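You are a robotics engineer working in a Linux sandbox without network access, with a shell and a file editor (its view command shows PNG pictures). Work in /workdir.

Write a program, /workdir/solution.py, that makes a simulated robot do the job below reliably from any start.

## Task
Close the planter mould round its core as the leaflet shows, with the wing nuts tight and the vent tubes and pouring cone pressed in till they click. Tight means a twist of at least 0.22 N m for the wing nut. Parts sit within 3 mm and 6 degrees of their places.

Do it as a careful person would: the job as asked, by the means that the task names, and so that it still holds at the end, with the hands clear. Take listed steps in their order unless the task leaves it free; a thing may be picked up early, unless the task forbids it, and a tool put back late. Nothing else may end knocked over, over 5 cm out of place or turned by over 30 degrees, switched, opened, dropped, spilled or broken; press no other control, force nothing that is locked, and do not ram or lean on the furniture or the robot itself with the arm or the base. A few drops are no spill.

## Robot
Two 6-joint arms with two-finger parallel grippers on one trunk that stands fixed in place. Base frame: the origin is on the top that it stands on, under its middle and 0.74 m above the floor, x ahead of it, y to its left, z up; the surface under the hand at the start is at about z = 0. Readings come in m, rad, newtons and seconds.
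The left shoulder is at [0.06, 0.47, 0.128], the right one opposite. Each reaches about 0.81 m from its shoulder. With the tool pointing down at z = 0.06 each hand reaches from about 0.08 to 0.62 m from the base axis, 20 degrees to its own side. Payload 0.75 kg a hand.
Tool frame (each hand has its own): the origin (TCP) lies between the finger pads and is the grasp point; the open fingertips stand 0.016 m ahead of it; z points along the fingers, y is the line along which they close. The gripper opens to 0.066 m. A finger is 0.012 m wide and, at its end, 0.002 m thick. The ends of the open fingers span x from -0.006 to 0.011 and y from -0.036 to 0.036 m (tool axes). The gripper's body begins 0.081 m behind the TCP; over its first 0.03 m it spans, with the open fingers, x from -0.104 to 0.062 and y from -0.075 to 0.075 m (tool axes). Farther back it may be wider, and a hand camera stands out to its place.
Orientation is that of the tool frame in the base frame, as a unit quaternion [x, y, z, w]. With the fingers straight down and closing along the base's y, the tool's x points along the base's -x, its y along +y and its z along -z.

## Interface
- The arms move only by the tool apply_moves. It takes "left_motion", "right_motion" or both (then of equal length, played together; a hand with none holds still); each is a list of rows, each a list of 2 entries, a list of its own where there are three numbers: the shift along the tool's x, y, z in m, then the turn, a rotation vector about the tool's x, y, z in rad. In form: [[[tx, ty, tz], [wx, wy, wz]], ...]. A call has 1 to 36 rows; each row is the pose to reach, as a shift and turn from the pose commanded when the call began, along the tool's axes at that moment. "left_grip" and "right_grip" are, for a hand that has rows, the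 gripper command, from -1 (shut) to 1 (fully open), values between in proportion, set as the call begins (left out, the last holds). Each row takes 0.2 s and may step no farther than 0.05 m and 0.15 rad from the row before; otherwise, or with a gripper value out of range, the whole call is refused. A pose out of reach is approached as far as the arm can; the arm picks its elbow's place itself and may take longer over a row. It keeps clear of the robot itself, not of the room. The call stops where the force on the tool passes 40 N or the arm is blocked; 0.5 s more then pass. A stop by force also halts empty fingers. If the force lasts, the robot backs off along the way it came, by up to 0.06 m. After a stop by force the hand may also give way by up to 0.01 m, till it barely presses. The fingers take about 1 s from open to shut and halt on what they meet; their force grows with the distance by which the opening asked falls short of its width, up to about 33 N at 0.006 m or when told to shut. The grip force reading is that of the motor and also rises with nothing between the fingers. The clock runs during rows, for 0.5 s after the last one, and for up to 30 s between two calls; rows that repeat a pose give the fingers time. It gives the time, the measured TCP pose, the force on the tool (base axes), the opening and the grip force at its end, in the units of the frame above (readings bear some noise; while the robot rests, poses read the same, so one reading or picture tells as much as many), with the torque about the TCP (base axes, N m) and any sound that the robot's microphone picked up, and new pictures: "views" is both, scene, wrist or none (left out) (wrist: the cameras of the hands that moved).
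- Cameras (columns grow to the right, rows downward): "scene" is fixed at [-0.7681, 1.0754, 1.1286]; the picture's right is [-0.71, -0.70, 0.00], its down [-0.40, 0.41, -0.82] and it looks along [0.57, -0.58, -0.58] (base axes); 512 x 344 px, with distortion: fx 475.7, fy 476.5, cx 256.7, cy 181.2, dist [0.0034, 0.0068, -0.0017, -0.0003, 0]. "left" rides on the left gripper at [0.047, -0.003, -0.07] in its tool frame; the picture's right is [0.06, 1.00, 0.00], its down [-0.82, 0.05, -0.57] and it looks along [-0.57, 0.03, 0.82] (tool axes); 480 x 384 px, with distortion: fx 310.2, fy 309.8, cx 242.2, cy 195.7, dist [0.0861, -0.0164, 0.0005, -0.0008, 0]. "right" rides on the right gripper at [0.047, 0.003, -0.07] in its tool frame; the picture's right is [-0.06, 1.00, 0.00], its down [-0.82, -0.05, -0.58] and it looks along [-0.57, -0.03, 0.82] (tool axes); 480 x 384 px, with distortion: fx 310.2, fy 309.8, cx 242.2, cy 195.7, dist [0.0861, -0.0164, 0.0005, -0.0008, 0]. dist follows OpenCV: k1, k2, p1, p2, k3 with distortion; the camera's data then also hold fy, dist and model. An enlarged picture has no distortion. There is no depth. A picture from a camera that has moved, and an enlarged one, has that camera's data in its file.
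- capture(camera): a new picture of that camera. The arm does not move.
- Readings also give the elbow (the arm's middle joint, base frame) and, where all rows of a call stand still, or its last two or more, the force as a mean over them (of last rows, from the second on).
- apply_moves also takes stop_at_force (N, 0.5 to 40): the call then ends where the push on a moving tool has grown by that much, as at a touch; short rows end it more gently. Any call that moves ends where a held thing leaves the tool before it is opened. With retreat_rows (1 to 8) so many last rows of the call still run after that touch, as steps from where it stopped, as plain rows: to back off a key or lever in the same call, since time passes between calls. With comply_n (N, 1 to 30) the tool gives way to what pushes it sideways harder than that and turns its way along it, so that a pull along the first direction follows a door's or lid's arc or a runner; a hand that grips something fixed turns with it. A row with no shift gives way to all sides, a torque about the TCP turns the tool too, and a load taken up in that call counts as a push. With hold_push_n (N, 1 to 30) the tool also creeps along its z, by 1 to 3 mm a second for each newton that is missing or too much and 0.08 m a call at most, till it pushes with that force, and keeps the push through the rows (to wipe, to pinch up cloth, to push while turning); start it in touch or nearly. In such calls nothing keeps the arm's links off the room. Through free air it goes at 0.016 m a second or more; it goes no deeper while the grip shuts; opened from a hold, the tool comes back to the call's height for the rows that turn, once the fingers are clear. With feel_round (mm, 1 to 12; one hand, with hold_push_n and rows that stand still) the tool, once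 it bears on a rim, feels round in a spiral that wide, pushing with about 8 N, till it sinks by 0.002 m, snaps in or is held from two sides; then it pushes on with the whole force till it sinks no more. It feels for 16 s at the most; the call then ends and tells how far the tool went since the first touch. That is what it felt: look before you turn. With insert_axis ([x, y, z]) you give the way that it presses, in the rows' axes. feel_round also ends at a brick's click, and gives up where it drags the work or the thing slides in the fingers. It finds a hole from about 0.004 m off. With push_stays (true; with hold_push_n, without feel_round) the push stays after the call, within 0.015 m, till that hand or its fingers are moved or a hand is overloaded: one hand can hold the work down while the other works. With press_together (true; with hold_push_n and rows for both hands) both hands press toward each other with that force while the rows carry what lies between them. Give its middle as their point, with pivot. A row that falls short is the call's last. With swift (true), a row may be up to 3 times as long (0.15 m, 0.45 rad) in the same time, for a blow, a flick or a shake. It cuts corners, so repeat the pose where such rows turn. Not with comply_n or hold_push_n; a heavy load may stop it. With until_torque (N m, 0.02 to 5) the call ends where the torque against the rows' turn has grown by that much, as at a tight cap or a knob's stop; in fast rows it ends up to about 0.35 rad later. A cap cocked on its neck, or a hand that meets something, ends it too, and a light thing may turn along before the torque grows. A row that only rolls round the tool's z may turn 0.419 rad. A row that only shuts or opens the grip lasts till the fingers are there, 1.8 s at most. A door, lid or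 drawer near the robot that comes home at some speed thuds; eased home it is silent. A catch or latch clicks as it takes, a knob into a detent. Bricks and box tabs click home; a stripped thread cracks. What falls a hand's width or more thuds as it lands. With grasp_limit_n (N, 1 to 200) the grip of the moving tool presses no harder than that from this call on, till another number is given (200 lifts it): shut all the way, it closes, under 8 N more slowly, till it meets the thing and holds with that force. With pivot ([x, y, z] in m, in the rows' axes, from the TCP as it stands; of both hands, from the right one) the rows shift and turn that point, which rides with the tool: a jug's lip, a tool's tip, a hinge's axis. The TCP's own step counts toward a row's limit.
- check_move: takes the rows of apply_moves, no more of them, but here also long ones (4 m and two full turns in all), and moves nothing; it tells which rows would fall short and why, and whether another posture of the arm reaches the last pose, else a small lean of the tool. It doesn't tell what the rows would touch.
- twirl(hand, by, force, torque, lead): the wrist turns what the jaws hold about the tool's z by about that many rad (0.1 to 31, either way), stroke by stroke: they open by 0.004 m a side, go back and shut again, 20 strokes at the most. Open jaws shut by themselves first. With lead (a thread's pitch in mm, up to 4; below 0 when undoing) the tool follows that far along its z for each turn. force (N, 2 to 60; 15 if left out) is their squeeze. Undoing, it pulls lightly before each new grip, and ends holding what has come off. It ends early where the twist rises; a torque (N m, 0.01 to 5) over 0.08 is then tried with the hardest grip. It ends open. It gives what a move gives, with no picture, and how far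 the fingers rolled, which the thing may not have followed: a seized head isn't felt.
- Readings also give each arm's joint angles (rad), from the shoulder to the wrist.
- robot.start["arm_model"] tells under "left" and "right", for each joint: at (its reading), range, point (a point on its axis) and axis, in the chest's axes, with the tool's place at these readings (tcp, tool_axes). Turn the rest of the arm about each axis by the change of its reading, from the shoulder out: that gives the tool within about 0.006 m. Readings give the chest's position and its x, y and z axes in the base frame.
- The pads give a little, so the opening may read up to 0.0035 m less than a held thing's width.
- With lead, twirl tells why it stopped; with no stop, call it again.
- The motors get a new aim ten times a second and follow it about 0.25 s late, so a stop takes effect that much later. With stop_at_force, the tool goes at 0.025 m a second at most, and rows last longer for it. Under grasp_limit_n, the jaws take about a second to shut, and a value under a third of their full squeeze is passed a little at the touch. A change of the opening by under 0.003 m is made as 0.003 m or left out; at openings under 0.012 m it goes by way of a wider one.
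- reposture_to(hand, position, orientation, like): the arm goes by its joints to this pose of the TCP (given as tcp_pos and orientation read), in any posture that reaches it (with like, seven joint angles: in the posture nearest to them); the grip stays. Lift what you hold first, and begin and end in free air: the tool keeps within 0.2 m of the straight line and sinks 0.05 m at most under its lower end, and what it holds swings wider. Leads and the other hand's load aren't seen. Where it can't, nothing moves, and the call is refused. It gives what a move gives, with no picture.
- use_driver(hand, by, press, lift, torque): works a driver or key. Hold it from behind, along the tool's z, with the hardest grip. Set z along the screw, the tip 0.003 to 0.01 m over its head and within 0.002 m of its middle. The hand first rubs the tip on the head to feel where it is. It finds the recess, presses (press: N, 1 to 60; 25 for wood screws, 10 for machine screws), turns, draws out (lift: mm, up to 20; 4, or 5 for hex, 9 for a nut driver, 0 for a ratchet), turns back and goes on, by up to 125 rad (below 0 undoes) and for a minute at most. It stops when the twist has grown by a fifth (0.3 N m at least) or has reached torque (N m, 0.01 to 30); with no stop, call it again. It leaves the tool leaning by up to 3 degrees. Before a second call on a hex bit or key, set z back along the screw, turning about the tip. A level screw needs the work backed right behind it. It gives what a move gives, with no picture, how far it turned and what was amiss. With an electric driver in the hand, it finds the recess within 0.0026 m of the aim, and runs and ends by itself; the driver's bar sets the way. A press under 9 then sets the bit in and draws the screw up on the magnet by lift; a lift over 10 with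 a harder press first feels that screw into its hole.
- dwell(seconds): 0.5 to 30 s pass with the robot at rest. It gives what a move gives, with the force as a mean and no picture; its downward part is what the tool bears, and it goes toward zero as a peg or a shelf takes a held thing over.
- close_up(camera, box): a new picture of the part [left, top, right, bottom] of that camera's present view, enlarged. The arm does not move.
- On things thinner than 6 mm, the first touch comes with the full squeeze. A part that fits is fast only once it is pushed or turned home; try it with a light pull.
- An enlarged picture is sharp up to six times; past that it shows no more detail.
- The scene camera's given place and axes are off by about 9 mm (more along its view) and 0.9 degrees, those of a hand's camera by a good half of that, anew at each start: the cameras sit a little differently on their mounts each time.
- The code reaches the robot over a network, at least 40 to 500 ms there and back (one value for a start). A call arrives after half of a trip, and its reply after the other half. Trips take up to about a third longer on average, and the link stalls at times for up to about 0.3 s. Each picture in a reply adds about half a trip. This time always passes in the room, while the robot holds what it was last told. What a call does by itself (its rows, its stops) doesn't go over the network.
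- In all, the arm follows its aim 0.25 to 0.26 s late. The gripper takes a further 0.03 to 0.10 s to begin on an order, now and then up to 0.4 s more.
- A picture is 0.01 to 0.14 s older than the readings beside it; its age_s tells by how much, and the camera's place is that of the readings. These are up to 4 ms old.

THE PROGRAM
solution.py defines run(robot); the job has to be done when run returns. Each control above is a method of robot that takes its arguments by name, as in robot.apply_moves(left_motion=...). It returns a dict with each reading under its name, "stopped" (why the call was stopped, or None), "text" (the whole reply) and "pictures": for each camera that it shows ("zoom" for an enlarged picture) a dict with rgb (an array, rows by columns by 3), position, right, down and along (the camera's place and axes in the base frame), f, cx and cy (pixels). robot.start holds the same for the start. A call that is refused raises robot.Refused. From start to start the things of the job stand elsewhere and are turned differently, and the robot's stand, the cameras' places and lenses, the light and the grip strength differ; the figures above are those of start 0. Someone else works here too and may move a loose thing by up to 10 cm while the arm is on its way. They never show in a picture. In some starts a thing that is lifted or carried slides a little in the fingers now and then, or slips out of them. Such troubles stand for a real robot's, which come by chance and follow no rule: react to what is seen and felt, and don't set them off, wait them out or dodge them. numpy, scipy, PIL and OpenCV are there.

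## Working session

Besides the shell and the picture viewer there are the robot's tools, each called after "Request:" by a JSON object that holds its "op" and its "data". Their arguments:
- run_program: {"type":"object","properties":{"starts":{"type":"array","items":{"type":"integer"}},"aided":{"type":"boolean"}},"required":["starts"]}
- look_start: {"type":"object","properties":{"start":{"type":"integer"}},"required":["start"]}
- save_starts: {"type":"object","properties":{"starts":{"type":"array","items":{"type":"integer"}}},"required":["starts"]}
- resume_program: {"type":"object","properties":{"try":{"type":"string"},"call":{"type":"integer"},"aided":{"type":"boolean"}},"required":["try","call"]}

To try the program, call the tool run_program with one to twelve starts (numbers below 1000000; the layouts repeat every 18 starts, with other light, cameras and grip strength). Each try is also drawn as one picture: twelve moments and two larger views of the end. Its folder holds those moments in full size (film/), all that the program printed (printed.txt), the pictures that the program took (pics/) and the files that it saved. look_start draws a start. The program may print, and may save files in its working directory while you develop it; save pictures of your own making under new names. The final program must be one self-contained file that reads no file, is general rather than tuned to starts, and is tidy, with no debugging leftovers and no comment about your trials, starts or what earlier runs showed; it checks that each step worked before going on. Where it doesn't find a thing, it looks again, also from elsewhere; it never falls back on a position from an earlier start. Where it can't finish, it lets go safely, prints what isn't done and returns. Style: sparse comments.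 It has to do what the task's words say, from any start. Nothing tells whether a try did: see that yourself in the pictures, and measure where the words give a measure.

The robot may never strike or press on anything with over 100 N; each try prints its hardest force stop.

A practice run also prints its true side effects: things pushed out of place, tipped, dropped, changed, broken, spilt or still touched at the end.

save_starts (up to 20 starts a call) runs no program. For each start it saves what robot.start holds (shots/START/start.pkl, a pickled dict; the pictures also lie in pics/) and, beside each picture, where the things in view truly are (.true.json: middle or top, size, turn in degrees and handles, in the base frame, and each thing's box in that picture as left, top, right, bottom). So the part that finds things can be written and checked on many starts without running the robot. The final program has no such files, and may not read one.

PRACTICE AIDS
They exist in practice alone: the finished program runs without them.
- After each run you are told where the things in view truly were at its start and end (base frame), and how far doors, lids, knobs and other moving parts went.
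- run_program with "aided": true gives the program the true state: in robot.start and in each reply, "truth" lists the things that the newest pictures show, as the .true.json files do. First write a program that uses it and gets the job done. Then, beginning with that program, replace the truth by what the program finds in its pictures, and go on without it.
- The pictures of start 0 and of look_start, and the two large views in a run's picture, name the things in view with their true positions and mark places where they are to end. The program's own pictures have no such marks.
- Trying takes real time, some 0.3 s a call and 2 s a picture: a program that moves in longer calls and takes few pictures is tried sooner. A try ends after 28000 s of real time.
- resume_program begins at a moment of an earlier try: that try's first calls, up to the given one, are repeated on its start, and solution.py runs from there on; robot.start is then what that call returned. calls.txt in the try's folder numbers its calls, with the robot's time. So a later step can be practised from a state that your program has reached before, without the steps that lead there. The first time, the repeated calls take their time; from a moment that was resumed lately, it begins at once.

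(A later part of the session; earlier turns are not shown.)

```bash
cd /workdir; cat src/j_carry.py
```

```text
# ---------------------------------------------------------------- picking and carrying

class Porter(Bench):
    def seated(self, kind=None):
        return [t for t in self.things if t.seat is not None and kind in (None, t.kind)]

    def mould(self, without=None):
        return sum((t.kind.mesh.moved(t.seat) for t in self.seated() if t is not without), PLATE.mesh)

    def move_mould(self, pose, share, without=None):
        change = untwist(inv(self.plate.pose) @ pose) * [1, 1, 0, 0, 0, 1]
        self.plate.pose = self.plate.pose @ twist(change * share)
        for thing in self.seated():
            if thing is not without:
                thing.pose = self.plate.pose @ thing.seat

    def see_mould(self, shot, part):
        """The plate's pose as this picture has it; `part` may hide some of the mould and is not counted to it."""
        plate, mesh, fits = self.plate, self.mould(part), []
        for error in (2.5 * MM, 8 * MM):
            spread = np.array([0.6, 0.6, 0.4, 0.12, 0.12, 0.15]) * error / MM
            fit = Fit(mesh, plate.pose, [shot], frame(plate.centre()), spread, error,
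                      [(part.kind.mesh, part.pose)], 300)
            self.note("mould", fit, shot)
            fits.append(fit)
            if fit.support > 0.4:
                break
        if fit.support < fits[0].support + 0.05:
            fit = fits[0]
        if fit.seen < 60:
            return fit.pose if fit.seen > 18 and fit.support > 0.4 else plate.pose
        if fit.support < 0.25:
            self.mould_lost = True
            raise Trouble("the mould was not where it had been")
        self.move_mould(fit.pose, 0.3 if fit is fits[0] else 1, part)
        return fit.pose

    def find_mould(self):
        def fit(guess, error, count):
            return Fit(mesh, guess, shots, frame(self.plate.centre()), (15, 15, 1, 0.3, 0.3, 12), error, count=count)

        mesh, shots = self.mould(), self.survey(self.plate.centre()[None], 0.42, 1)
        if shots:
            steps = np.linspace(-0.1, 0.1, 9)
            best = max((fit(shift(x, y) @ self.plate.pose, 14 * MM, 80) for x in steps for y in steps),
                       key=lambda f: f.support)
            best = fit(best.pose, 4 * MM, 300)
            self.note("found mould", best.support, U(inv(self.plate.pose) @ best.pose))
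            if best.support > 0.35:
                self.move_mould(best.pose, 1)
        self.mould_lost = False

    def examine(self, arm, thing):
        """Looks at a part on the mould. Returns the plate's pose in that picture, or None if the part is not seen."""
        shot, before = self.shoot(arm, thing.points(), 0.035), inv(self.plate.pose) @ thing.pose
        plate = self.see_mould(shot, thing)
        guess = plate @ before
        around = [(m, plate @ inv(self.plate.pose) @ T) for m, T in self.around(thing)]
        tilt = 1 if thing.kind in (CORE, QUARTER, LID) else 4
        fits = [Fit(thing.kind.mesh, guess, [shot], guess, k * np.array([1, 1, 2.5, tilt, tilt, 5]), k * 2 * MM, around)
                for k in (1, 3)]
        if thing.kind is NUT and fits[0].support < 0.5:
            fits += [Fit(NUT.mesh, guess @ turn(z=yaw * DEG), [shot], guess, (1, 1, 4, 2, 2, 20), 4 * MM, around)
                     for yaw in range(0, 180, 20)]
        if thing.kind is CLIP and thing.seat is not None and fits[0].support < 0.5:
            fits += [Fit(CLIP.mesh, plate @ thing.seat @ shift(z=z * MM), [shot], guess, (2, 2, 8, 4, 4, 8), 4 * MM, around)
                     for z in range(0, 85, 12)]
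        fit = max(fits, key=lambda f: f.support - 0.06 * (f is not fits[0]))
        self.note("examine", thing, [fit] + fits[:2], shot, plate)
        if fit.support > 0.33:
            thing.pose = fit.pose
            return plate
        return None

    def make_out(self, arm, thing, margin):
        """Looks closely at a loose part and at what stands next to it; False if it is not seen for sure.

        A tube has to look better by a margin than it would with its ends swapped.
        """
        def score(fit):
            return fit.support * fit.seen ** 0.2

        if thing.points()[:, 2].min() > 0.013:
            return self.examine(arm, thing) is not None
        kind, shot, centre, around = thing.kind, self.shoot(arm), thing.centre()[:2], self.around(thing)
        search = Search([shot], centre - 0.025, centre + 0.025)
        fits = [search.fit(kind, thing.pose, shot, around, error, 120) for error in (3 * MM, 8 * MM)]
        fits += search.find(kind, 1, around, 1, max(f.support for f in fits) < 0.6)
        best = max(fits, key=score)
        swapped = [search.fit(kind, best.pose @ shift(z=z * MM) @ turn(x=np.pi), shot, around, 3 * MM, 120)
                   for z in (42, 49, 56) if kind is TUBE]
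        doubt = swapped and abs(max(f.support for f in swapped) - best.support) < margin
        best = max([best] + swapped, key=score)
        self.note("locate", thing, fits + swapped, best, shot)
        if best.support < ENOUGH - 0.05:
            return False
        thing.pose = kind.settled(search.fit(kind, best.pose, shot, around, 1.5 * MM, 240).pose, thing.pose)
        for other in self.things:
            if other.seat is None and other not in (thing, self.plate):
                if norm(other.points() - thing.centre(), axis=1).min() < 0.07:
                    fit = search.fit(other.kind, other.pose, shot, self.around(other), 6 * MM, 120)
                    if fit.support > 0.55 and fit.seen > 50:
                        other.pose = other.kind.settled(fit.pose, other.pose)
        return not doubt

    def locate(self, arm, thing):
        """Makes sure how a part lies, if need be with a look from another side."""
        if not self.make_out(arm, thing, 0.08):
            start, opening = arm.tool, arm.gap
            if not self.make_out(self.go_and_see(thing.centre()), thing, 0):
                self.miss(thing)
            self.travel(arm, start, opening)

    def planner(self, thing, extra=()):
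        """A wing nut can also be stood on the lid to be taken anew."""
        shelf = [lid.pose @ turn(z=side * DEG) @ flat(0.06, y, yaw * DEG, 0.0079)
                 for lid in self.seated(LID) if thing.kind is NUT
                 for side in range(0, 360, 90) for y in (-0.02, 0.02) for yaw in range(0, 360, 30)]
        return Planner(self.arms, thing.kind, self.map([thing], extra), shelf)

    def grasp(self, thing, arm, grip):
        """False if the thing turns out to lie otherwise than the grip was chosen for."""
        before = thing.pose @ grip.pose
        self.travel(arm, before @ BACK, grip.opening)
        self.locate(arm, thing)
        exact = thing.pose @ grip.pose
        if (norm(untwist(inv(before) @ exact) / np.repeat([0.025, 0.25], 3)) > 1
                or self.planner(thing).take(arm, grip, thing.pose) == np.inf):
            return False
        T = exact @ shift(z=-grip.dip(exact) / max(0.6, -exact[2, 2]))
        above = T @ shift(z=-0.028)
        thing.failed.append(grip)
        self.straight(arm, above, 0.015)
        arm.settle(above, grip.point, 2.5 * MM, 3 * MM, 2 * DEG, 2)
        arm.follow(line(arm, above, T), step=0.015)
        if norm(arm.error(T)[:3]) > 0.009:
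            raise Trouble("the fingers did not get round a %s" % thing.kind.name)
        arm.settle(T, grip.point, 1.5 * MM, 2 * MM, 1.5 * DEG, 3)
        arm.taken = inv(grip.pose @ twist(untwist(inv(exact) @ arm.tool) * [1, 0, 1, 0, 1, 0]))
        arm.grasp = arm.hold = arm.taken
        self.note("at", U(inv(exact) @ arm.tool))
        arm.set_fingers(0)
        self.note("gap", arm.gap, arm.squeeze)
        if not grip.least < arm.gap < grip.width + 0.002:
            arm.set_fingers(grip.opening)
            raise Trouble("the fingers did not close on a %s" % thing.kind.name)
        arm.held, arm.grip = thing, thing.failed.pop()
        return True

    def in_hand(self, arm, shot):
        """Updates how the part sits in the fingers. It is trusted to sit as it was taken unless it shows otherwise."""
        def fit(grasp, tipped=0, spread=(1, 0.6, 1, 1, 1.5, 1), error=2 * MM):
            guess = about(tool @ grasp, apply(tool, arm.grip.point), rot(tipped * DEG * tool[:3, 1]))
            return Fit(thing.kind.mesh, guess, [shot], tool, spread, error, self.around(thing))

        thing, tool = arm.held, shot.tool()
        grasps = [arm.taken] if arm.grasp is arm.taken else [arm.taken, arm.grasp]
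        firm, arm.grasp = max(((fit(grasp), grasp) for grasp in grasps), key=lambda o: o[0].support)
        slid = max((fit(arm.grasp, tipped, (6, 1, 6, 3, 12, 3), 6 * MM)
                    for tipped in ((0,) if firm.support > 0.45 else (0, -15, 15, -35, 35))), key=lambda f: f.support)
        self.note("held", arm, firm, slid, shot)
        if slid.support > max(0.3, firm.support + 0.1):
            arm.grasp, firm = inv(tool) @ slid.pose, slid
        arm.hold, thing.pose = inv(tool) @ firm.pose, firm.pose

    def let_go(self, arm, pose):
        thing, arm.held = arm.held, None
        thing.pose = pose
        arm.set_fingers(arm.grip.opening)
        self.straight(arm, arm.tool @ BACK)

    def set_down(self, arm, pose):
        self.travel(arm, shift(z=0.015) @ pose @ inv(arm.hold))
        self.in_hand(arm, self.shoot(arm, apply(arm.tool @ arm.hold, arm.held.kind.points), 0.02))
        if arm.ease(arm.ik(pose @ inv(arm.hold))) < -0.03 or arm.grip.dip(pose @ inv(arm.hold)) > 0.006:
            floor = apply(pose, arm.held.kind.points)[:, 2].min()
            pose = shift(z=floor - apply(arm.tool, self.outline(arm))[:, 2].min()) @ arm.held.pose
        T = pose @ inv(arm.hold)
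        self.straight(arm, shift(z=0.004) @ T, 0.008)
        self.straight(arm, shift(z=-0.002) @ T, 0.004, touching=True)
        self.let_go(arm, pose)

    def loose(self, kind):
        """The parts to choose from. Any that lie on the mould are in the way and come first."""
        parts = [t for t in self.things if t.kind is kind and t.seat is None]
        return [t for t in parts if abs(apply(inv(self.plate.pose), t.centre())[:2]).max() < 0.105] or parts

    def plan(self, kind, goals, rise, may_relay):
        """The part to take next, the arm and grip for it, and the goal or else a spot to bring it to."""
        options = []
        for thing in self.loose(kind):
            planner = self.planner(thing)
            for pose in thing.pose @ np.array(kind.flips):
                takes = planner.takes(pose, thing.failed)
                if takes:
                    options.append((planner.direct(takes, pose, goals, rise) or (np.inf,), takes, thing, pose))
        options.sort(key=lambda o: (o[0][0], o[1][0][0]))
        self.note("plans", np.round([o[0][0] for o in options], 1), [len(o[1]) for o in options])
        for direct, takes, thing, pose in options:
            thing.pose = pose
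            if direct[0] > (4 if may_relay else 12):
                relay = self.planner(thing).relay(takes, goals, rise)
                self.note("relay", relay and (round(relay[0], 1), relay[1].side, U(relay[3])))
                if relay and relay[0] < direct[0]:
                    return thing, relay[1], relay[2], None, relay[3]
            if direct[0] < np.inf:
                return thing, direct[1], direct[2], direct[3], None
        return None

    def shoves(self, thing):
        """Ways to push a part towards more room, off its middle so that it turns: (cost, arm, tool poses, step)."""
        P, others = thing.points(), self.map([thing])
        ring = np.array([[r * np.cos(a), r * np.sin(a), 0.015] for r in (0.06, 0.11) for a in range(19)])
        for yaw in range(0, 360, 20):
            way = flat(*thing.centre()[:2], yaw * DEG, max(0, P[:, 2].min()))
            local, step = apply(inv(way), P), 0.04 * way[:3, 0]
            if min(others.gaps(P + k * step + 0.003 * EZ).min() for k in (0.5, 1)) < 0.001:
                continue
            room = others.gaps(way[:3, 3] + step + ring).clip(0).mean()
            for y, aside, back, roll in product(np.ptp(local[:, 1]) * np.array([-0.3, 0.3]), (0, -20, 20, -40, 40),
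                                                (0, 25), range(0, 360, 90)):
                x = local[abs(local[:, 1] - y) < 0.012, 0].min()
                hand = turn(aside * DEG, -back * DEG) @ turn(z=roll * DEG) @ DOWN @ shift(z=-TIP)
                tools = np.array([way @ shift(x + d, y, 0.004) @ hand for d in (-0.022, 0, 0.018, 0.035)])
                cost = 1e-4 * (abs(aside) + back) + self.chance.uniform(0, 0.005) - room
                yield from ((cost, arm, tools, step) for arm in self.arms)

    def shove(self, thing):
        hand, everything, others = hand_points(0), self.map(), self.map([thing])
        for _, arm, tools, step in sorted(self.shoves(thing), key=lambda o: o[0]):
            q = arm.ik(np.r_[tools, tools @ BACK])
            if arm.ease(q).min() > 0.05 and min(everything.clearance(arm, q[:1], hand, 0.02).min(),
                                                others.clearance(arm, q, hand, 0.02).min()) > 0.003:
                break
        else:
            raise Trouble("a %s lies where it cannot be taken" % thing.kind.name)
        start, end = tools[0], tools[-1]
        self.note("shove", thing.kind.name, arm.side, np.round(thing.centre(), 3), step)
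        self.travel(arm, start @ BACK, 0)
        self.straight(arm, start, 0.015)
        arm.settle(start, (0, 0, TIP), 3 * MM, 2 * MM, 2 * DEG, 2)
        arm.follow(line(arm, start, end), touching=True, step=0.005)
        self.straight(arm, frame(-0.3 * step) @ arm.tool @ BACK)
        thing.pose = frame(0.7 * step) @ thing.pose
        self.locate(self.go_and_see(thing.centre()), thing)

    def free_one(self, kind):
        """For when no part of a kind can be taken: looks at one again and, if it does lie so, shoves it."""
        loose = self.loose(kind)
        if not loose:
            raise Trouble("a %s was not found" % kind.name)
        thing = loose[self.chance.integers(len(loose))]
        before = thing.pose
        self.locate(self.go_and_see(thing.centre()), thing)
        if kind.differ(before, thing.pose) < 0.008:
            self.shove(thing)

    def fetch(self, kind, seats, rise):
        """Picks up a part in a way that suits one of the seats; returns the arm and that seat."""
        relays = 0
        for _ in range(8):
            if self.missing(kind):
                self.look_for(kind)
            plate = self.plate.pose
            plan = self.plan(kind, plate @ np.array(seats), rise, relays < 2)
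            if plan is None:
                self.free_one(kind)
                continue
            thing, arm, grip, goal, spot = plan
            self.note("take", kind.name, arm.side, np.round(thing.centre(), 3), round(thing.pose[2, 2], 2), np.round(grip.pose[:3, 2], 2), grip.cost)
            if self.grasp(thing, arm, grip):
                on_mould = thing.points()[:, 2].min() > 0.013 and thing.pose[2, 2] > 0.9
                self.straight(arm, shift(z=rise if on_mould else 0.03) @ arm.tool)
                if spot is None:
                    return arm, inv(plate) @ goal
                self.set_down(arm, spot)
                relays += 1
        raise Trouble("a %s could not be picked up" % kind.name)

    def put_aside(self, arm, extra=()):
        """Puts the held part on the table, if need be just as it hangs in the fingers."""
        kind, planner = arm.held.kind, self.planner(arm.held, extra)
        spots, costs = planner.spots(kind.stands + [(6, kind.resting(arm.tool @ arm.hold))])
        costs += planner.at_rest(arm, arm.grip, spots) + norm(spots[:, :2, 3] - arm.tool[:2, 3], axis=1)
        best = cheapest(zip(costs, spots), lambda spot: planner.room(arm, arm.grip, spot))
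        if not best:
            raise Trouble("there is no room to put a %s down" % kind.name)
        self.set_down(arm, best[1])

    def recover(self):
        """Gets the hands up and empty."""
        for arm in self.arms * 2:
            try:
                self.check_hold(arm)
                if self.map().clearance(arm, arm.q[None], self.outline(arm))[0] < 0.015:
                    self.straight(arm, shift(z=0.05) @ arm.tool if arm.held else arm.tool @ BACK)
                if arm.held:
                    self.put_aside(arm)
            except (Trouble, self.robot.Refused) as trouble:
                self.note("trouble in recover", trouble)
                continue
```

```bash
cd /workdir; cat src/k_build.py
```

```text
# ---------------------------------------------------------------- building the mould

TIGHT = 0.4         # N m over the twist that is read while the nut runs free


def seats(radius, z, first=0, yaws=(0,)):
    return [turn(z=(first + 90 * k) * DEG) @ shift(radius * MM, 0, z * MM) @ turn(z=yaw * DEG)
            for k in range(4) for yaw in yaws]


SEATS = {CORE: seats(0, 23.5, 0, (0, 30, 60)), QUARTER: seats(0, 18, 45), CLIP: seats(82.3, 18), LID: seats(0, 108.1),
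         NUT: seats(94, 116, 45, ROUND), TUBE: seats(43, 108.93, 0, ROUND), CONE: seats(0, 122.6, 0, (0, 30, 60))}


class Job(Porter):
    def sight(self, arm, place):
        """Looks at the held part and at where it goes; returns the plate's pose in that picture."""
        thing = arm.held
        self.check_hold(arm)
        thing.pose = arm.tool @ arm.hold
        shot = self.shoot(arm, np.r_[thing.points(), apply(self.plate.pose @ place, thing.kind.points)], 0.03)
        self.in_hand(arm, shot)
        return self.see_mould(shot, thing)

    def line_up(self, arm, place, point=(0, 0, 0), level=0.7 * MM):
        """Brings the held part to a place in the plate's frame, with the most care for one of its points."""
        for again in (False, True):
            plate = self.sight(arm, place)
            T, P = plate @ place @ inv(arm.hold), apply(arm.hold, point)
            error = arm.error(T, P)
            self.note("off", np.round(error[:3] / MM, 1), np.round(error[3:] / DEG, 1))
            if arm.ease(arm.ik(T)) < -0.03:
                raise Trouble("the %s sits too crookedly in the fingers" % arm.held.kind.name)
            if again and norm(error[:2]) < 1.3 * level and abs(error[2]) < 0.003:
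                break
            if norm(error[:3]) > 0.004:
                self.straight(arm, T, 0.01)
            arm.settle(T, P, level, 2 * MM, 0.6 * DEG, 5)
        return plate

    def height(self, arm, pose):
        """How far the held part is above a pose."""
        self.check_hold(arm)
        self.note("height", np.round(-arm.error(pose @ inv(arm.hold))[:3] / MM, 1), arm.force)
        return (arm.tool @ arm.hold)[2, 3] - pose[2, 3]

    def sink(self, arm, start, end, step=0.005):
        arm.follow(line(arm, start @ inv(arm.hold), end @ inv(arm.hold)), step=step, touching=True)
        return self.height(arm, end)

    def seen_in(self, arm, place, depth, felt):
        """Whether the picture shows the held part upright and, unless that was felt, so deep and true under a place."""
        plate = self.sight(arm, place)
        off = inv(plate @ place) @ arm.tool @ arm.hold
        self.note("seen in", U(off), felt)
        return angle(off[:3, 2], EZ) < 15 * DEG and (felt or off[2, 3] < -depth and norm(off[:2, 3]) < 0.0018)

    def enter(self, arm, place, depth, point=(0, 0, 0), level=0.7 * MM, feel=None):
        """Lines the part up at a place and gets it down by `depth` at least, by feel if need be.

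        After a push the readings make the part seem up to 3 mm deeper than a picture shows it.
        """
        for attempt in range(5):
            plate = self.line_up(arm, place, point, level)
            start, lead = plate @ place, 0.007 if feel else depth + 0.004
            gone = lead - self.sink(arm, start, start @ shift(z=-lead), 0.004)
            if feel or gone < depth and attempt:
                force, width = feel or (8, 4)
                arm.push(force, feel_round=width + min(attempt, 3))
                gone = -self.height(arm, start)
            self.note("gone", round(gone / MM, 1))
            inside = gone > depth and norm(arm.error(start @ inv(arm.hold), apply(arm.hold, point))[:2]) < 0.006
            if feel and depth - 0.002 < gone < 0.03:
                inside = self.seen_in(arm, place, depth - 0.003, inside)
            if inside:
                return plate
            low = arm.tool
            self.straight(arm, shift(z=gone + 0.008) @ low, 0.01)
            if feel and arm.tool[2, 3] < low[2, 3] + 0.003:     # it has caught on
                self.note("caught on")
                self.straight(arm, low, 0.01, touching=True)
                return plate
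            arm.sync()
        raise Trouble("the %s did not go in" % arm.held.kind.name)

    def hover(self, arm, place):
        self.travel(arm, self.plate.pose @ place @ shift(z=0.01) @ inv(arm.hold))

    def over_pins(self, arm, seat):
        top = seat @ shift(z=0.022)
        self.hover(arm, top)
        plate = self.enter(arm, top, 0.012)
        self.sink(arm, plate @ seat @ shift(z=0.006), plate @ seat @ shift(z=-0.003))

    def lower_quarter(self, arm, seat):
        """Between two others a quarter leans outward, so that its foot is behind the post before its flanges come
        down to the neighbours. With the foot against the post they have the most room."""
        def at(out, z, tilt):
            return seat @ shift(0.083 + out * MM, aside * MM, z * MM) @ turn(y=tilt * DEG) @ shift(-0.083)

        between, foot, inward, aside = len(self.seated(QUARTER)) > 1, (0.065, 0, 0), 0, 0
        lean = max([0] + [a for a in (8, 12) if between and len(self.usable(
            arm, [self.plate.pose @ at(0, 105, a) @ inv(arm.hold)], self.map(), 0.002))])
        first, then = (0, 4.5) if lean else (2.4, 2.4) if between else (0.5, 0.5)
        self.hover(arm, at(first, 95, lean))
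        for _ in range(4):
            way = [at(out, z, lean) for out, z in ((first - inward, 95), (first - inward, 87), (then, 86), (then, 76))]
            plate, hold = self.line_up(arm, way[0], foot, 1 * MM), arm.hold
            for a, b in zip(way, way[1:]):
                high = self.sink(arm, plate @ a, plate @ b, 0.004)
            self.sight(arm, way[-1])
            swung = rotvec(inv(hold) @ arm.hold)[0]
            self.note("swung", lean, round(swung / DEG, 1))
            if abs(swung) > 3 * DEG:
                aside -= 1.2 * np.sign(swung)
            elif high > 0.005:
                inward = 1.5 - inward
            else:
                break
            self.straight(arm, shift(z=0.028) @ arm.tool, 0.01)
            arm.sync()
        else:
            raise Trouble("a quarter did not go in")
        aside = 0
        if self.sink(arm, plate @ way[-1], plate @ at(1, 20, 0), 0.012) > 0.008:
            raise Trouble("a quarter stuck on its way down")
        self.enter(arm, at(0.8, 17, 0), 0.0145, foot, 1 * MM)

    def lower_clip(self, arm, seat):
        nearer = -0.9 * MM * inv(arm.hold)[:2, 0]       # a clip looks farther from the camera than it is
        top = seat @ shift(*nearer, 0.0933)
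        self.hover(arm, top)
        plate = self.enter(arm, top, 0.0135, feel=(6, 3))
        for _ in range(4):      # pulling a jammed clip back would lift the quarters
            if self.height(arm, plate @ seat) < 0.015:
                break
            arm.push(6, feel_round=3)

    def lower_nut(self, arm, seat):
        top = seat @ shift(z=0.014)
        self.hover(arm, top)
        self.enter(arm, top, 0.006, feel=(5, 2))

    def lower_tube(self, arm, seat):
        top = seat @ shift(z=0.0105)
        self.hover(arm, top)
        self.enter(arm, top, 0.0087, feel=(5, 4))

    def lower_cone(self, arm, seat):
        top = seat @ shift(z=0.019)
        self.hover(arm, top)
        self.enter(arm, top, 0.008, feel=(8, 3))
        self.press(arm, (16, 20, 24))

    @staticmethod
    def misplaced(thing, plate):
        kind, off = thing.kind, inv(plate @ thing.seat) @ thing.pose
        middle = kind.centre * [1, 1, 0]
        gap = apply(off, middle) - middle
        leeway = {NUT: 0.013, TUBE: 0.007, CONE: 0.012}.get(kind)
        turned = angle(off[:3, 2], EZ) if leeway or kind is CORE else norm(rotvec(off))
        return norm(gap[:2]) > 0.003 or gap[2] > (leeway or 0.003) or turned > (14 if kind in (TUBE, CONE) else 6) * DEG

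    def check_seat(self, arm, thing):
        """Returns how far the part stands above its seat. A doubt is settled by a look from another side."""
        start, opening, guess = arm.tool, arm.gap, thing.pose
        plate = self.examine(arm, thing)
        if plate is None or self.misplaced(thing, plate):
            thing.pose = guess
            plate = self.examine(self.go_and_see(thing.centre()), thing)
            if plate is None:
                self.miss(thing)
            if self.misplaced(thing, plate):
                thing.seat = None
                raise Trouble("a %s did not sit right" % thing.kind.name)
            self.travel(arm, start, opening)
        return (inv(plate @ thing.seat) @ thing.pose)[2, 3]

    def from_above(self, thing, height, opening):
        """The arm and its posture for the fingertips at a height over the part's seat, as upright as reach allows."""
        def crowding(arm, q):
            rolls = np.linspace(-1.9, 1.9, 14) if thing.kind is NUT else q[5:]
            room = obstacles.clearance(arm, np.array([np.r_[q[:5], r] for r in rolls]), hand_points(opening)).min()
            return 20 * max(0, 0.012 - room)

        spot, obstacles, options = self.plate.pose @ thing.seat @ shift(z=height), self.map([thing]), []
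        for arm, lean in product(self.arms, range(-20, 21, 4)):
            tools = np.array([spot @ turn(z=yaw * DEG) @ DOWN @ turn(y=lean * DEG) @ shift(z=-TIP) for yaw in ROUND])
            q = arm.ik(tools)
            ease = np.minimum(arm.ease(q), 0.3) + np.minimum(arm.ease(arm.ik(tools @ BACK)), 0.15)
            options += zip(0.015 * abs(lean) + 0.02 * abs(q[:, 5]) - ease, [arm] * len(q), q)
        return cheapest(options, crowding)[1:]

    def unclicked(self):
        """How many of the tubes and the cone that are in, or going in, have not clicked or have popped out again."""
        parts = self.seated(TUBE) + self.seated(CONE) + [arm.held for arm in self.arms if arm.held]
        return max(0, len(parts) - self.sounds.count("snap") + self.sounds.count("pop"))

    def press(self, arm, forces):
        for force in forces:
            if self.unclicked():
                arm.push(force, 7)
                self.note("pressed", force, np.round(arm.tool[:3, 3] / MM, 1), arm.force, arm.gap)

    def press_home(self, thing, pinch):
        """Presses on a tube or the cone, held between the fingers or with their tips; returns the arm that did it."""
        height, opening = (0.0365, 0.027) if pinch else (0.053, 0.006) if thing.kind is TUBE else (0.04, 0.016)
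        arm, q = self.from_above(thing, height, opening)
        self.travel(arm, arm.fk(q) @ BACK, opening if pinch else OPEN)
        self.check_seat(arm, thing)
        T = arm.fk(q) @ shift(-0.0025)
        T[:2, 3] += (apply(thing.pose, height * EZ) - apply(arm.fk(q), TIP * EZ))[:2]
        self.straight(arm, T @ shift(z=-0.02), opening=opening)
        self.straight(arm, T, 0.01)
        arm.settle(T, (0, 0, TIP), 1 * MM, 2 * MM, 1.5 * DEG, 4)
        if pinch:
            arm.set_fingers(0)
        self.press(arm, (16, 20) if pinch else (20, 25, 30))
        arm.set_fingers(opening)
        self.straight(arm, arm.tool @ BACK)
        thing.pose = self.plate.pose @ thing.seat
        return arm

    def click(self, arm, thing):
        """Presses a tube or the cone home and, once one has been heard to pop out, the others as well."""
        others = [t for t in self.seated(TUBE) + self.seated(CONE) if t is not thing]
        for attempt, part in product(range(3), [thing] + others):
            if self.unclicked() and (part is thing or "pop" in self.sounds):
                arm = self.press_home(part, part.kind is TUBE and not attempt)
        if self.unclicked():
            thing.seat = None
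            raise Trouble("a %s did not click" % thing.kind.name)
        self.check_seat(arm, thing)

    def strokes(self, arm, nut, T):
        """Turns a wing nut with the fingers as a fork, half a turn at a time, until it is tight."""
        end, free = 1.8, []
        arm.way = np.zeros(6)
        arm.send([arm.aim(np.r_[arm.ik(T)[:5], arm.q[5]], arm.way)])
        for _ in range(17):
            if not arm.roll(end - arm.q[5], wait=4, opening=0.026, until_torque=0.3):
                break
            free.append(arm.torque[2])
            nut.strokes += 1
            error = arm.error(T)[:3]
            arm.roll(-np.pi - 0.5, wait=2, nudge=0.5 * error * (abs(error) > 0.7 * MM), opening=0.05)
            self.note("stroke", free[-1], np.round(error / MM, 1))
        else:
            return False
        for _ in range(12):
            self.note("twist", arm.torque[2], round(arm.q[5], 2), arm.force, np.round(arm.error(T)[:3] / MM, 1))
            if arm.torque[2] > np.median(free or 0.15) + TIGHT:
                return True
            arm.roll(0.07)
        return False

    def tighten(self, arm, nut):
        arm, q = self.from_above(nut, 0.009, 0.05)
        place = inv(self.plate.pose) @ arm.fk(q)
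        for _ in range(3):
            self.travel(arm, self.plate.pose @ place @ BACK, 0.05)
            self.check_seat(arm, nut)
            T = self.plate.pose @ place
            T[:2, 3] = (nut.pose + self.plate.pose @ nut.seat)[:2, 3] / 2 - 0.008 * T[:2, 2]
            q = arm.ik(T)
            q[5] = wrap(q[5] + heading(T[:, 1]) - heading(nut.pose[:, 0]) - 60 * DEG + 0.3, np.pi) - 0.3
            T = arm.fk(q)
            self.go(arm, arm.ik(T @ shift(z=-0.03)))
            self.straight(arm, T, 0.01)
            arm.settle(T, (0, 0, TIP), 1 * MM, 2 * MM, 1.5 * DEG, 4)
            tight = self.strokes(arm, nut, T)
            wings = heading(arm.tool[:, 1]) - (28 if tight else 60) * DEG
            nut.pose = frame((self.plate.pose @ nut.seat)[:3, 3], rot(wings * EZ))
            arm.set_fingers(0.05)
            self.straight(arm, arm.tool @ BACK)
            self.examine(arm, nut)
            if tight and (nut.strokes >= 10 or self.check_seat(arm, nut) < 0.003):
                nut.seat = nut.seat @ turn(z=heading((inv(self.plate.pose @ nut.seat) @ nut.pose)[:, 0]))
                return
        raise Trouble("a wing nut did not get tight")

    def open_seats(self, kind):
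        """The seats still to be filled; the second of four parts goes opposite the first."""
        taken = [apply(t.seat, kind.centre)[:2] for t in self.seated(kind)]
        spots = [(seat, apply(seat, kind.centre)[:2]) for seat in SEATS[kind]]
        if len(taken) == 1 and kind in (QUARTER, NUT):
            return [seat for seat, p in spots if norm(p + taken[0]) < 0.02]
        return [seat for seat, p in spots if all(norm(p - other) > 0.02 for other in taken)]

    def mount(self, kind, rise, lower, secure):
        """Brings one more part to its seat, or finishes one that is there."""
        unfinished = [t for t in self.seated(kind) if not t.done]
        if unfinished:
            thing = unfinished[0]
            arm = self.go_and_see(thing.centre())
        else:
            lift = shift(z=0.025 if kind is CLIP else 0)
            arm, seat = self.fetch(kind, [s @ lift for s in self.open_seats(kind)], rise)
            thing, seat = arm.held, seat @ inv(lift)
            thing.strokes, thing.done = 0, False
            try:
                lower(arm, seat)
            except Trouble:
                if not self.seated(CLIP):
                    for quarter in self.seated(QUARTER):
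                        quarter.done = False
                raise
            thing.seat, pose = seat, self.plate.pose @ seat @ shift(z={NUT: 0.008, TUBE: 0.002}.get(kind, 0))
            self.let_go(arm, pose if self.height(arm, pose) < 0.025 else arm.tool @ arm.hold)
        secure(arm, thing)
        thing.pose, thing.done = self.plate.pose @ thing.seat, True

    def clear_site(self):
        """Moves a small part away if the closed mould would leave no room to take it."""
        mould = [(kind.mesh, self.plate.pose @ seat) for kind in (LID, NUT) for seat in SEATS[kind][::6]]
        for thing in [t for t in self.things if t.kind in (NUT, TUBE, CONE)]:
            if norm(thing.centre() - self.plate.centre()) < 0.25:
                now, later = (self.planner(thing, extra).takes(thing.pose) for extra in ((), mould))
                try:
                    if now and (not later or later[0][0] > now[0][0] + 4) and self.grasp(thing, *now[0][1:]):
                        self.note("clearing", thing.kind.name)
                        arm = now[0][1]
                        self.straight(arm, shift(z=0.03) @ arm.tool)
                        self.put_aside(arm, mould)
                except Trouble:
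                    self.recover()

    def build(self):
        steps = ((CORE, 0.04, self.over_pins, self.check_seat),
                 (QUARTER, 0.12, self.lower_quarter, self.check_seat),
                 (CLIP, 0.09, self.lower_clip, self.check_seat),
                 (LID, 0.04, self.over_pins, self.check_seat),
                 (NUT, 0.03, self.lower_nut, self.tighten),
                 (TUBE, 0.03, self.lower_tube, self.click),
                 (CONE, 0.05, self.lower_cone, self.click))
        troubles = dict.fromkeys(SEATS, 0)
        while any(map(self.undone, SEATS)):
            step = next(step for step in steps if self.undone(step[0]))
            kind = step[0]
            self.note("step", kind)
            try:
                if self.mould_lost:
                    self.find_mould()
                if kind in (QUARTER, LID) and not self.seated(kind):
                    self.clear_site()
                self.mount(*step)
            except (Trouble, self.robot.Refused) as trouble:
                self.note("TROUBLE", trouble)
                troubles[kind] += 1
                self.recover()
                if troubles[kind] > 5 + 2 * kind.count or any(arm.held for arm in self.arms):
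                    raise

    def undone(self, kind):
        return kind.count - sum(t.done for t in self.seated(kind))

    def finish(self):
        self.recover()
        for arm in self.arms:
            try:
                if arm.held:
                    self.let_go(arm, arm.tool @ arm.hold)
                self.park(arm)
            except (Trouble, self.robot.Refused) as trouble:
                print("Could not clear the hands: %s." % trouble)


def run(robot):
    job = Job(robot)
    try:
        job.get_ready()
        job.build()
    except (Trouble, robot.Refused) as trouble:
        print("Stopped: %s." % trouble)
    job.finish()
    left = ["%d x %s" % (job.undone(kind), kind.name) for kind in SEATS if job.undone(kind)]
    print("Not done: %s." % ", ".join(left) if left else "The mould is closed.")
```

```bash
cd /workdir; cat dev/t_body.py; cat dev/lab.py; for s in 65 69; do grep -nE "take |TROUBLE|body|^at |at \[" runs/046_start$s/o.txt | grep -B3 -A4 -E "body|TROUBLE" | cut -c1-200 | head -60; echo; done
```

```text
from lab import *
ev=[];ok=[]
for f in sorted(glob.glob('/workdir/runs/04[0-46]_*')):
    try: r=Run(os.path.basename(f))
    except Exception as e: continue
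    for arm in r.job.arms:
        arm.offset=np.zeros(6); s=arm.side
        for n,nm,a,o in r.log:
            if nm=='apply_moves' and s+'_motion' in a:
                arm.read(o); q=arm.q.copy()
                if "robot's body" in o['text'] or 'itself' in o['text']: ev.append((f[-7:],n,s,q,arm.tool.copy(),arm.gap,re.findall(r'row \d+: ([^;]*); short by ([\d.]+)',o['text'])[:1]))
                else: ok.append((s,q,arm.tool.copy(),arm.gap))
pickle.dump((ev,ok),open('/workdir/tmp/body.pkl','wb'))
print(len(ev),len(ok))
for f,n,s,q,T,g,t in ev:
    arm=[a for a in r.job.arms if a.side==s][0]; e,w,_=arm.chain(q)
    print(f,n,s[0],np.round(q,2),'tcp',np.round(T[:3,3]*1e3),'r %.0f'%(1e3*norm((T[:3,3]-arm.shoulder)[:2])),'wrist',np.round(w*1e3),'rw %.0f'%(1e3*norm((w-arm.shoulder)[:2])),g,t[0][1] if t else '')
"""dev harness: checkpoints, logging, truth seeds"""
from eng import *
import copyreg, time, traceback, os
KINDS={k.name:k for k in list(globals().values()) if isinstance(k,Kind)}
def _kind(n): return KINDS[n]
copyreg.pickle(Kind,lambda k:(_kind,(k.name,)))
def _view(u8,d):
    v=View.__new__(View); v.__dict__.update(d); v.rgb=u8.astype(np.float32); return v
copyreg.pickle(View,lambda v:(_view,(v.rgb.astype(np.float16),{k:x for k,x in v.__dict__.items() if k!='rgb'})))
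def say(*a):
    with open('o.txt','a') as f: print(' '.join(' '.join(str(x).split()) if isinstance(x,np.ndarray) else str(x) for x in a),file=f)
def U(T): return np.round(untwist(T)*np.repeat([1e3,1/DEG],3),1)+0.0
import eng; eng.U=U
class Rob:
    def __init__(s,robot,n=0,start=None):
        s.r=robot; s.n=n; s.Refused=robot.Refused; s.start=start or robot.start; s.log=[]; s.truth={}; s.truths=[]; s.time=0; s.wall=0
    def __getattr__(s,name):
        if name.startswith('__'): raise AttributeError(name)
        def f(**k):
            t=time.time(); out=getattr(s.r,name)(**k); s.n+=1; s.wall+=time.time()-t
            s.time=out.get('time_s',s.time)
            if 'truth' in out:
                s.truth=out['truth']
                if name=='close_up': s.truths.append(s.truth)
            s.log.append((s.n,name,k,dict({a:b for a,b in out.items() if a!='pictures' and (a!='truth' or name=='close_up')},cams={c:{a:b for a,b in p.items() if a!='rgb'} for c,p in out.get('pictures',{}).items()})))
            known=('time_s','left_','right_','chest ')
            extra=[l for l in out['text'].split('\n') if l and not l.startswith(known) and 'of its own' not in l and 'joints allow' not in l and not l.startswith('truth')]
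            if extra or out['stopped']: name=='capture' or say('   [%d %s]'%(s.n,name),out['stopped'] or '',' | '.join(extra)[:400])
            return out
        return f
    def __reduce__(s): return (dict,(dict(n=s.n,start=s.start),))
def checkpoint(job,name):
    os.makedirs('/workdir/ck',exist_ok=True)
    pickle.dump(job,open('/workdir/ck/%s.pkl'%name,'wb'))
    say('== checkpoint',name,os.path.basename(os.getcwd()),'call',job.robot.n,'t=%.0f'%job.robot.time)
def restore(robot,name):
    job=pickle.load(open('/workdir/ck/%s.pkl'%name,'rb'))
    job.robot=Rob(robot,**job.robot)
    for a in job.arms: a.robot=job.robot
    return job
def snap(job,tag,shots,*fits):
    ims=[draw(s.view,[e for f in fits for e in f.edges if e.view is s.view]) for s in shots]
    cv2.imwrite('d_%04d_%s.jpg'%(job.robot.n,tag.replace(' ','')),np.hstack(ims))
def rel(a,b,c): O=frame(c); return U(inv(a@O)@b@O)
def note(self,what,*a):
    sp=lambda f:'%.2f/%d'%(f.support,f.seen)
    if what=='cal': pass
    elif what=='first': say('  first',a[0].name,'%.2f %.2f'%(a[1].vote,a[1].quality),U(a[1].pose))
    elif what=='calibrated': say('  misfit %.1f %.1f'%(np.median(a[0].misfit),a[0].misfit.max()),U(self.plate.pose))
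    elif what=='found':
        if a[1]: say('  found',a[0].name,'|'.join('%.2f (%.2f,%.2f)'%(f.support,*f.centre[:2]) for f in a[1][:a[0].count+1]))
    elif what=='stock': cv2.imwrite('top.png',top(self,a[0]))
    elif what=='step':
        n=sum(t.done for t in self.things); say('== step',n,a[0].name,'call',self.robot.n,'t=%.0f'%self.robot.time); pickle.dump(self,open('ck_%d.pkl'%n if not os.path.exists('ck_%d.pkl'%n) else 'ck_%d_%d.pkl'%(n,self.robot.n),'wb'))
    elif what=='mould':
        fit,shot=a; say('  mould',sp(fit),U(inv(self.plate.pose)@fit.pose)); snap(self,'m',[shot],fit,*[f for f in getattr(note,'held',[]) if f.edges[0].view is shot.view])
    elif what=='held':
        arm,firm,slid,shot=a; t=shot.tool(); say('  held',sp(firm),U(inv(t)@firm.pose@inv(arm.grasp)),sp(slid),U(inv(t)@slid.pose@inv(arm.grasp))); note.held=[slid if slid.support>firm.support+.1 else firm]
    elif what=='examine':
        thing,fits,shot,plate=a; ref=plate@thing.seat if thing.seat is not None else thing.pose
        say('  examine',*[x for f in fits for x in (sp(f),rel(ref,f.pose,thing.kind.centre*[1,1,0]))]); snap(self,'x',[shot],fits[0])
    elif what=='locate':
        thing,fits,best,shot=a; say('  locate',[sp(f) for f in fits],U(inv(frame(thing.centre()))@best.pose@inv(thing.pose)@frame(thing.centre()))); snap(self,'l',[shot],best)
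    elif what=='go':
        if a[2]<0.008: say('  go',a[0],np.round(a[1],2),'gap %.0f'%(a[2]*1e3),a[3])
    else: say(' ',what,*a)
def top(job,shots):
    G=np.mgrid[.72:-.08:-.001,.66:-.66:-.001].transpose(1,2,0); P=np.dstack([G,np.full(G.shape[:2],.01)]); best=np.full(G.shape[:2],9.); im=np.zeros(G.shape[:2]+(3,),np.float32)
    for sh in shots:
        uv=sh.pixels(P).astype(np.float32); free=cv2.remap(np.float32(1-silhouette(sh,[])),uv,None,cv2.INTER_NEAREST)
        d=np.where(free>0,norm(P[...,:2]-sh.camera()[:2,3],axis=2),9); m=d<best; best[m]=d[m]; im[m]=cv2.remap(sh.view.rgb,uv,None,cv2.INTER_LINEAR)[m]
    im=(np.clip(im*1.4,0,1)*255).astype(np.uint8)[:,:,::-1].copy()
    for t in job.things:
        for p in t.points()[t.points()[:,2]<.02][::2]: cv2.circle(im,(int((.66-p[1])*1e3),int((.72-p[0])*1e3)),1,(0,255,0),-1)
    return im
def resume(robot,path):
    job=pickle.load(open('/workdir/runs/'+path,'rb')); job.robot=Rob(robot,**job.robot)
    for a in job.arms: a.robot=job.robot
    return job
Hands.note=note
def truth_pose(t):
    x,y,z=t['centre']; yaw=t['yaw']*DEG; n=t['name']
    if n=='mould plate': return PLATE,flat(x,y,yaw)
    if n=='mould core': return CORE,flat(x,y,0)
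    if n=='mould quarter': return QUARTER,flat(x,y,yaw)@shift(-.061)
    if n=='flange clip': return CLIP,flat(x,y,yaw,.005)
    if n=='mould lid': return LID,flat(x,y,yaw)
    if n=='wing nut': return NUT,flat(x,y,yaw,.009)@turn(x=np.pi/2)@shift(z=-.0115)
    if n=='vent tube': return TUBE,flat(x,y,yaw+np.pi/2,.0065)@turn(x=np.pi/2)@shift(z=-.0245)
    if n=='pouring cone': return CONE,flat(x,y,0)
def watchdog(cpu=2500,wall=4500):
    import threading
    t0=time.time(); c0=time.process_time()
    def watch():
        while True:
            threading.Event().wait(5)
            if time.process_time()-c0>cpu or time.time()-t0>wall: say('WATCHDOG'); os._exit(1)
    threading.Thread(target=watch,daemon=True).start()
def guarded(f):
    def run(robot):
        box=[]; t=time.time(); watchdog(); pickle.dump(robot.start,open('start.pkl','wb'))
        try: f(robot,box)
        except Exception: say(traceback.format_exc())
        if box:
            r=box[0].robot; pickle.dump(r.log,open('log.pkl','wb'))
            say('calls',r.n,'sim %.0f'%r.time,'wall %.0f'%(time.time()-t),'in calls %.0f'%r.wall,'cpu %.0f'%time.process_time())
    return run

def truths(job,name):
    return [(t['centre'],t['yaw'],t['tilt']) for t in job.robot.truth if name in t['name']]

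import json
class Replay:
    """gives back a run's replies in order, whatever is asked"""
    class Refused(Exception): pass
    def __init__(s,folder):
        s.folder=folder; s.log=pickle.load(open(folder+'/log.pkl','rb')); s.start=pickle.load(open(folder+'/start.pkl','rb')); s.k=0
        s.files=sorted((f for f in glob.glob(folder+'/pics/*.png') if '/000_' not in f),key=lambda f:int(os.path.basename(f).split('_')[0]))
    def __getattr__(s,name):
        def f(**k):
            n,nm,args,out=s.log[s.k]; s.k+=1; assert nm==name,(n,nm,name)
            out=dict(out,pictures={})
            for cam in out['cams']: out['pictures'][cam]=dict(out['cams'][cam],rgb=cv2.imread(s.files.pop(0))[:,:,::-1].copy())
            return out
        return f
def all_truths(lists):
    out={}
    for L in lists:
        for t in L: out[t['name'],round(t['centre'][0],2),round(t['centre'][1],2)]=t
    return list(out.values())
class Run:
    """offline access to a run's pictures"""
    def __init__(s,name,ck=None):
        s.folder='/workdir/runs/'+name.strip('/'); s.log=pickle.load(open(s.folder+'/log.pkl','rb'))
        s.by={n:(nm,a,o) for n,nm,a,o in s.log}
        fs=sorted((f for f in glob.glob(s.folder+'/pics/*.png') if '/000_' not in f),key=lambda f:int(os.path.basename(f).split('_')[0]))
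        s.pics=dict(zip([n for n,nm,a,o in s.log for c in o['cams']],fs))
        s.load(ck)
    def load(s,ck=None):
        s.job=pickle.load(open(s.folder+'/ck_%d.pkl'%ck if ck is not None else sorted(glob.glob(s.folder+'/ck_*.pkl'))[0],'rb')); return s.job
    def shot(s,n):
        nm,a,o=s.by[n]; arm=[x for x in s.job.arms if x.side==a['camera']][0]
        for k in range(n,0,-1):
            if k in s.by and arm.side+'_tcp_pos' in s.by[k][2]: arm.read(s.by[k][2]); break
        return Shot(arm,dict(o['cams']['zoom'],rgb=cv2.imread(s.pics[n])[:,:,::-1].copy()))
    def truth(s,n,name=''):
        return [t for t in s.by[n][2].get('truth',[]) if name in t['name']]
class Abort(BaseException): pass
_note=note
def capped(self,what,*a):
    _note(self,what,*a)
    if what=='TROUBLE':
        capped.n+=1; say('    truth',[(t['name'][-7:],t['centre'],t['tilt']) for t in self.robot.truth if t['tilt'] not in (0,90)][:4])
        if capped.n>capped.most or self.robot.time>capped.time: raise RuntimeError('dev cap')
capped.n=0; capped.most=9; capped.time=2500
Hands.note=capped
404:  take wing nut left [0.365 0.175 0.007] -0.52 [-0. -1. -0.] 0.3
406:  at [-1.3 -0.9 -2.9 -0.1 -0.2 0.1]
448:  take wing nut right [ 0.149 -0.365 0.009] -0.0 [ 0. -0.87 0.5 ] inf
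450:   [611 apply_moves]  right hand out of reach, approached as far as the arm can: row 2 (row 2: the arm would meet the robot's body; short by 0.008 m and 0.0 rad)
451:  TROUBLE the fingers did not get round a wing nut
456:  take wing nut right [ 0.147 -0.366 0.01 ] -0.0 [-0. -0.87 0.5 ] inf
458:   [618 apply_moves]  right hand out of reach, approached as far as the arm can: row 3 (row 3: the arm would meet the robot's body; short by 0.015 m and 0.0 rad)
459:  TROUBLE the fingers did not get round a wing nut
464:  take wing nut right [ 0.149 -0.366 0.007] -0.0 [-0. -0.97 0.26] inf
466:   [623 apply_moves]  right hand out of reach, approached as far as the arm can: row 2 (row 2: the arm would meet the robot's body; short by 0.005 m and 0.0 rad)
467:   [624 apply_moves]  right hand out of reach, approached as far as the arm can: row 3 (row 3: the arm would meet the robot's body; short by 0.022 m and 0.017 rad)
468:   [625 apply_moves]  right hand out of reach, approached as far as the arm can: row 1 (row 1: the arm would meet the robot's body; short by 0.02 m and 0.017 rad)
469:   [626 apply_moves]  right hand out of reach, approached as far as the arm can: row 1 (row 1: the arm would meet the robot's body; short by 0.003 m and 0.017 rad)
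470:  TROUBLE the fingers did not get round a wing nut
475:  take wing nut right [ 0.149 -0.366 0.008] -0.0 [ 0.47 -0.87 0.17] inf
477:  at [ 0.1 0.9 0.1 -0.1 0.3 0. ]
481:  take wing nut right [ 0.155 -0.14 0.007] -0.52 [-0. -0.97 -0.26] 0
483:  at [ 1.1 0.9 -3.9 -0.7 -0.4 -0.6]

310:  at [-0.2 -0.7 1.3 -0.2 0.2 0.3]
348:  take wing nut right [ 0.051 -0.317 0.009] 0.0 [-0. -0.77 -0.64] 0.3
352:  take wing nut right [ 0.047 -0.317 0.009] 0.0 [-0. -0.64 -0.77] 1
354:   [479 apply_moves]  right hand out of reach, approached as far as the arm can: row 3 (row 3: the arm would meet the robot's body; short by 0.01 m and 0.0 rad)
355:   [480 apply_moves]  right hand out of reach, approached as far as the arm can: row 1 (row 1: the arm would meet the robot's body; short by 0.013 m and 0.017 rad)
356:   [481 apply_moves]  right hand out of reach, approached as far as the arm can: row 3 (row 3: the arm would meet the robot's body; short by 0.014 m and 0.017 rad)
357:   [482 apply_moves]  right hand out of reach, approached as far as the arm can: row 1 (row 1: the arm would meet the robot's body; short by 0.003 m and 0.017 rad)
358:  TROUBLE the fingers did not get round a wing nut
363:  take wing nut right [ 0.048 -0.317 0.01 ] 0.0 [ 0. -0.77 -0.64] 8
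367:  take wing nut right [ 0.047 -0.319 0.008] 0.0 [-0.47 -0.87 0.17] inf
369:  at [ 0.7 -0.9 0.4 0. -0.4 0.2]
373:  take wing nut right [ 0.295 -0.175 0.007] -0.52 [-0. -0.97 -0.26] 0
--
435:  at [ 0.7 0.6 -3.8 -0.2 -0.2 -0.4]
476:  take vent tube right [ 0.163 -0.332 0.006] -0.0 [-0. -0.97 -0.26] 0
479:  take vent tube right [ 0.244 -0.518 0.006] 0.0 [-0. -0.97 -0.26] 0
481:   [660 apply_moves]  right hand out of reach, approached as far as the arm can: row 3 (row 3: the arm would meet the robot's body; short by 0.006 m and 0.0 rad)
482:   [661 apply_moves]  right hand out of reach, approached as far as the arm can: row 3 (row 3: the arm would meet the robot's body; short by 0.005 m and 0.017 rad)
483:   [662 apply_moves]  right hand out of reach, approached as far as the arm can: row 3 (row 3: the arm would meet the robot's body; short by 0.006 m and 0.017 rad)
484:   [663 apply_moves]  right hand out of reach, approached as far as the arm can: row 1 (row 1: the arm would meet the robot's body; short by 0.004 m and 0.017 rad)
485:  at [ 1.1 0.9 -2.4 -0.1 -0.3 0.6]
510:  take vent tube right [ 0.505 -0.077 0.006] -0.0 [ 0. -0.97 0.26] inf
512:  at [-0.1 1.3 0.3 -0.1 0.4 0. ]
516:  take vent tube left [0.12 0.14 0.006] 0.0 [-0. -0.97 -0.26] 0
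```

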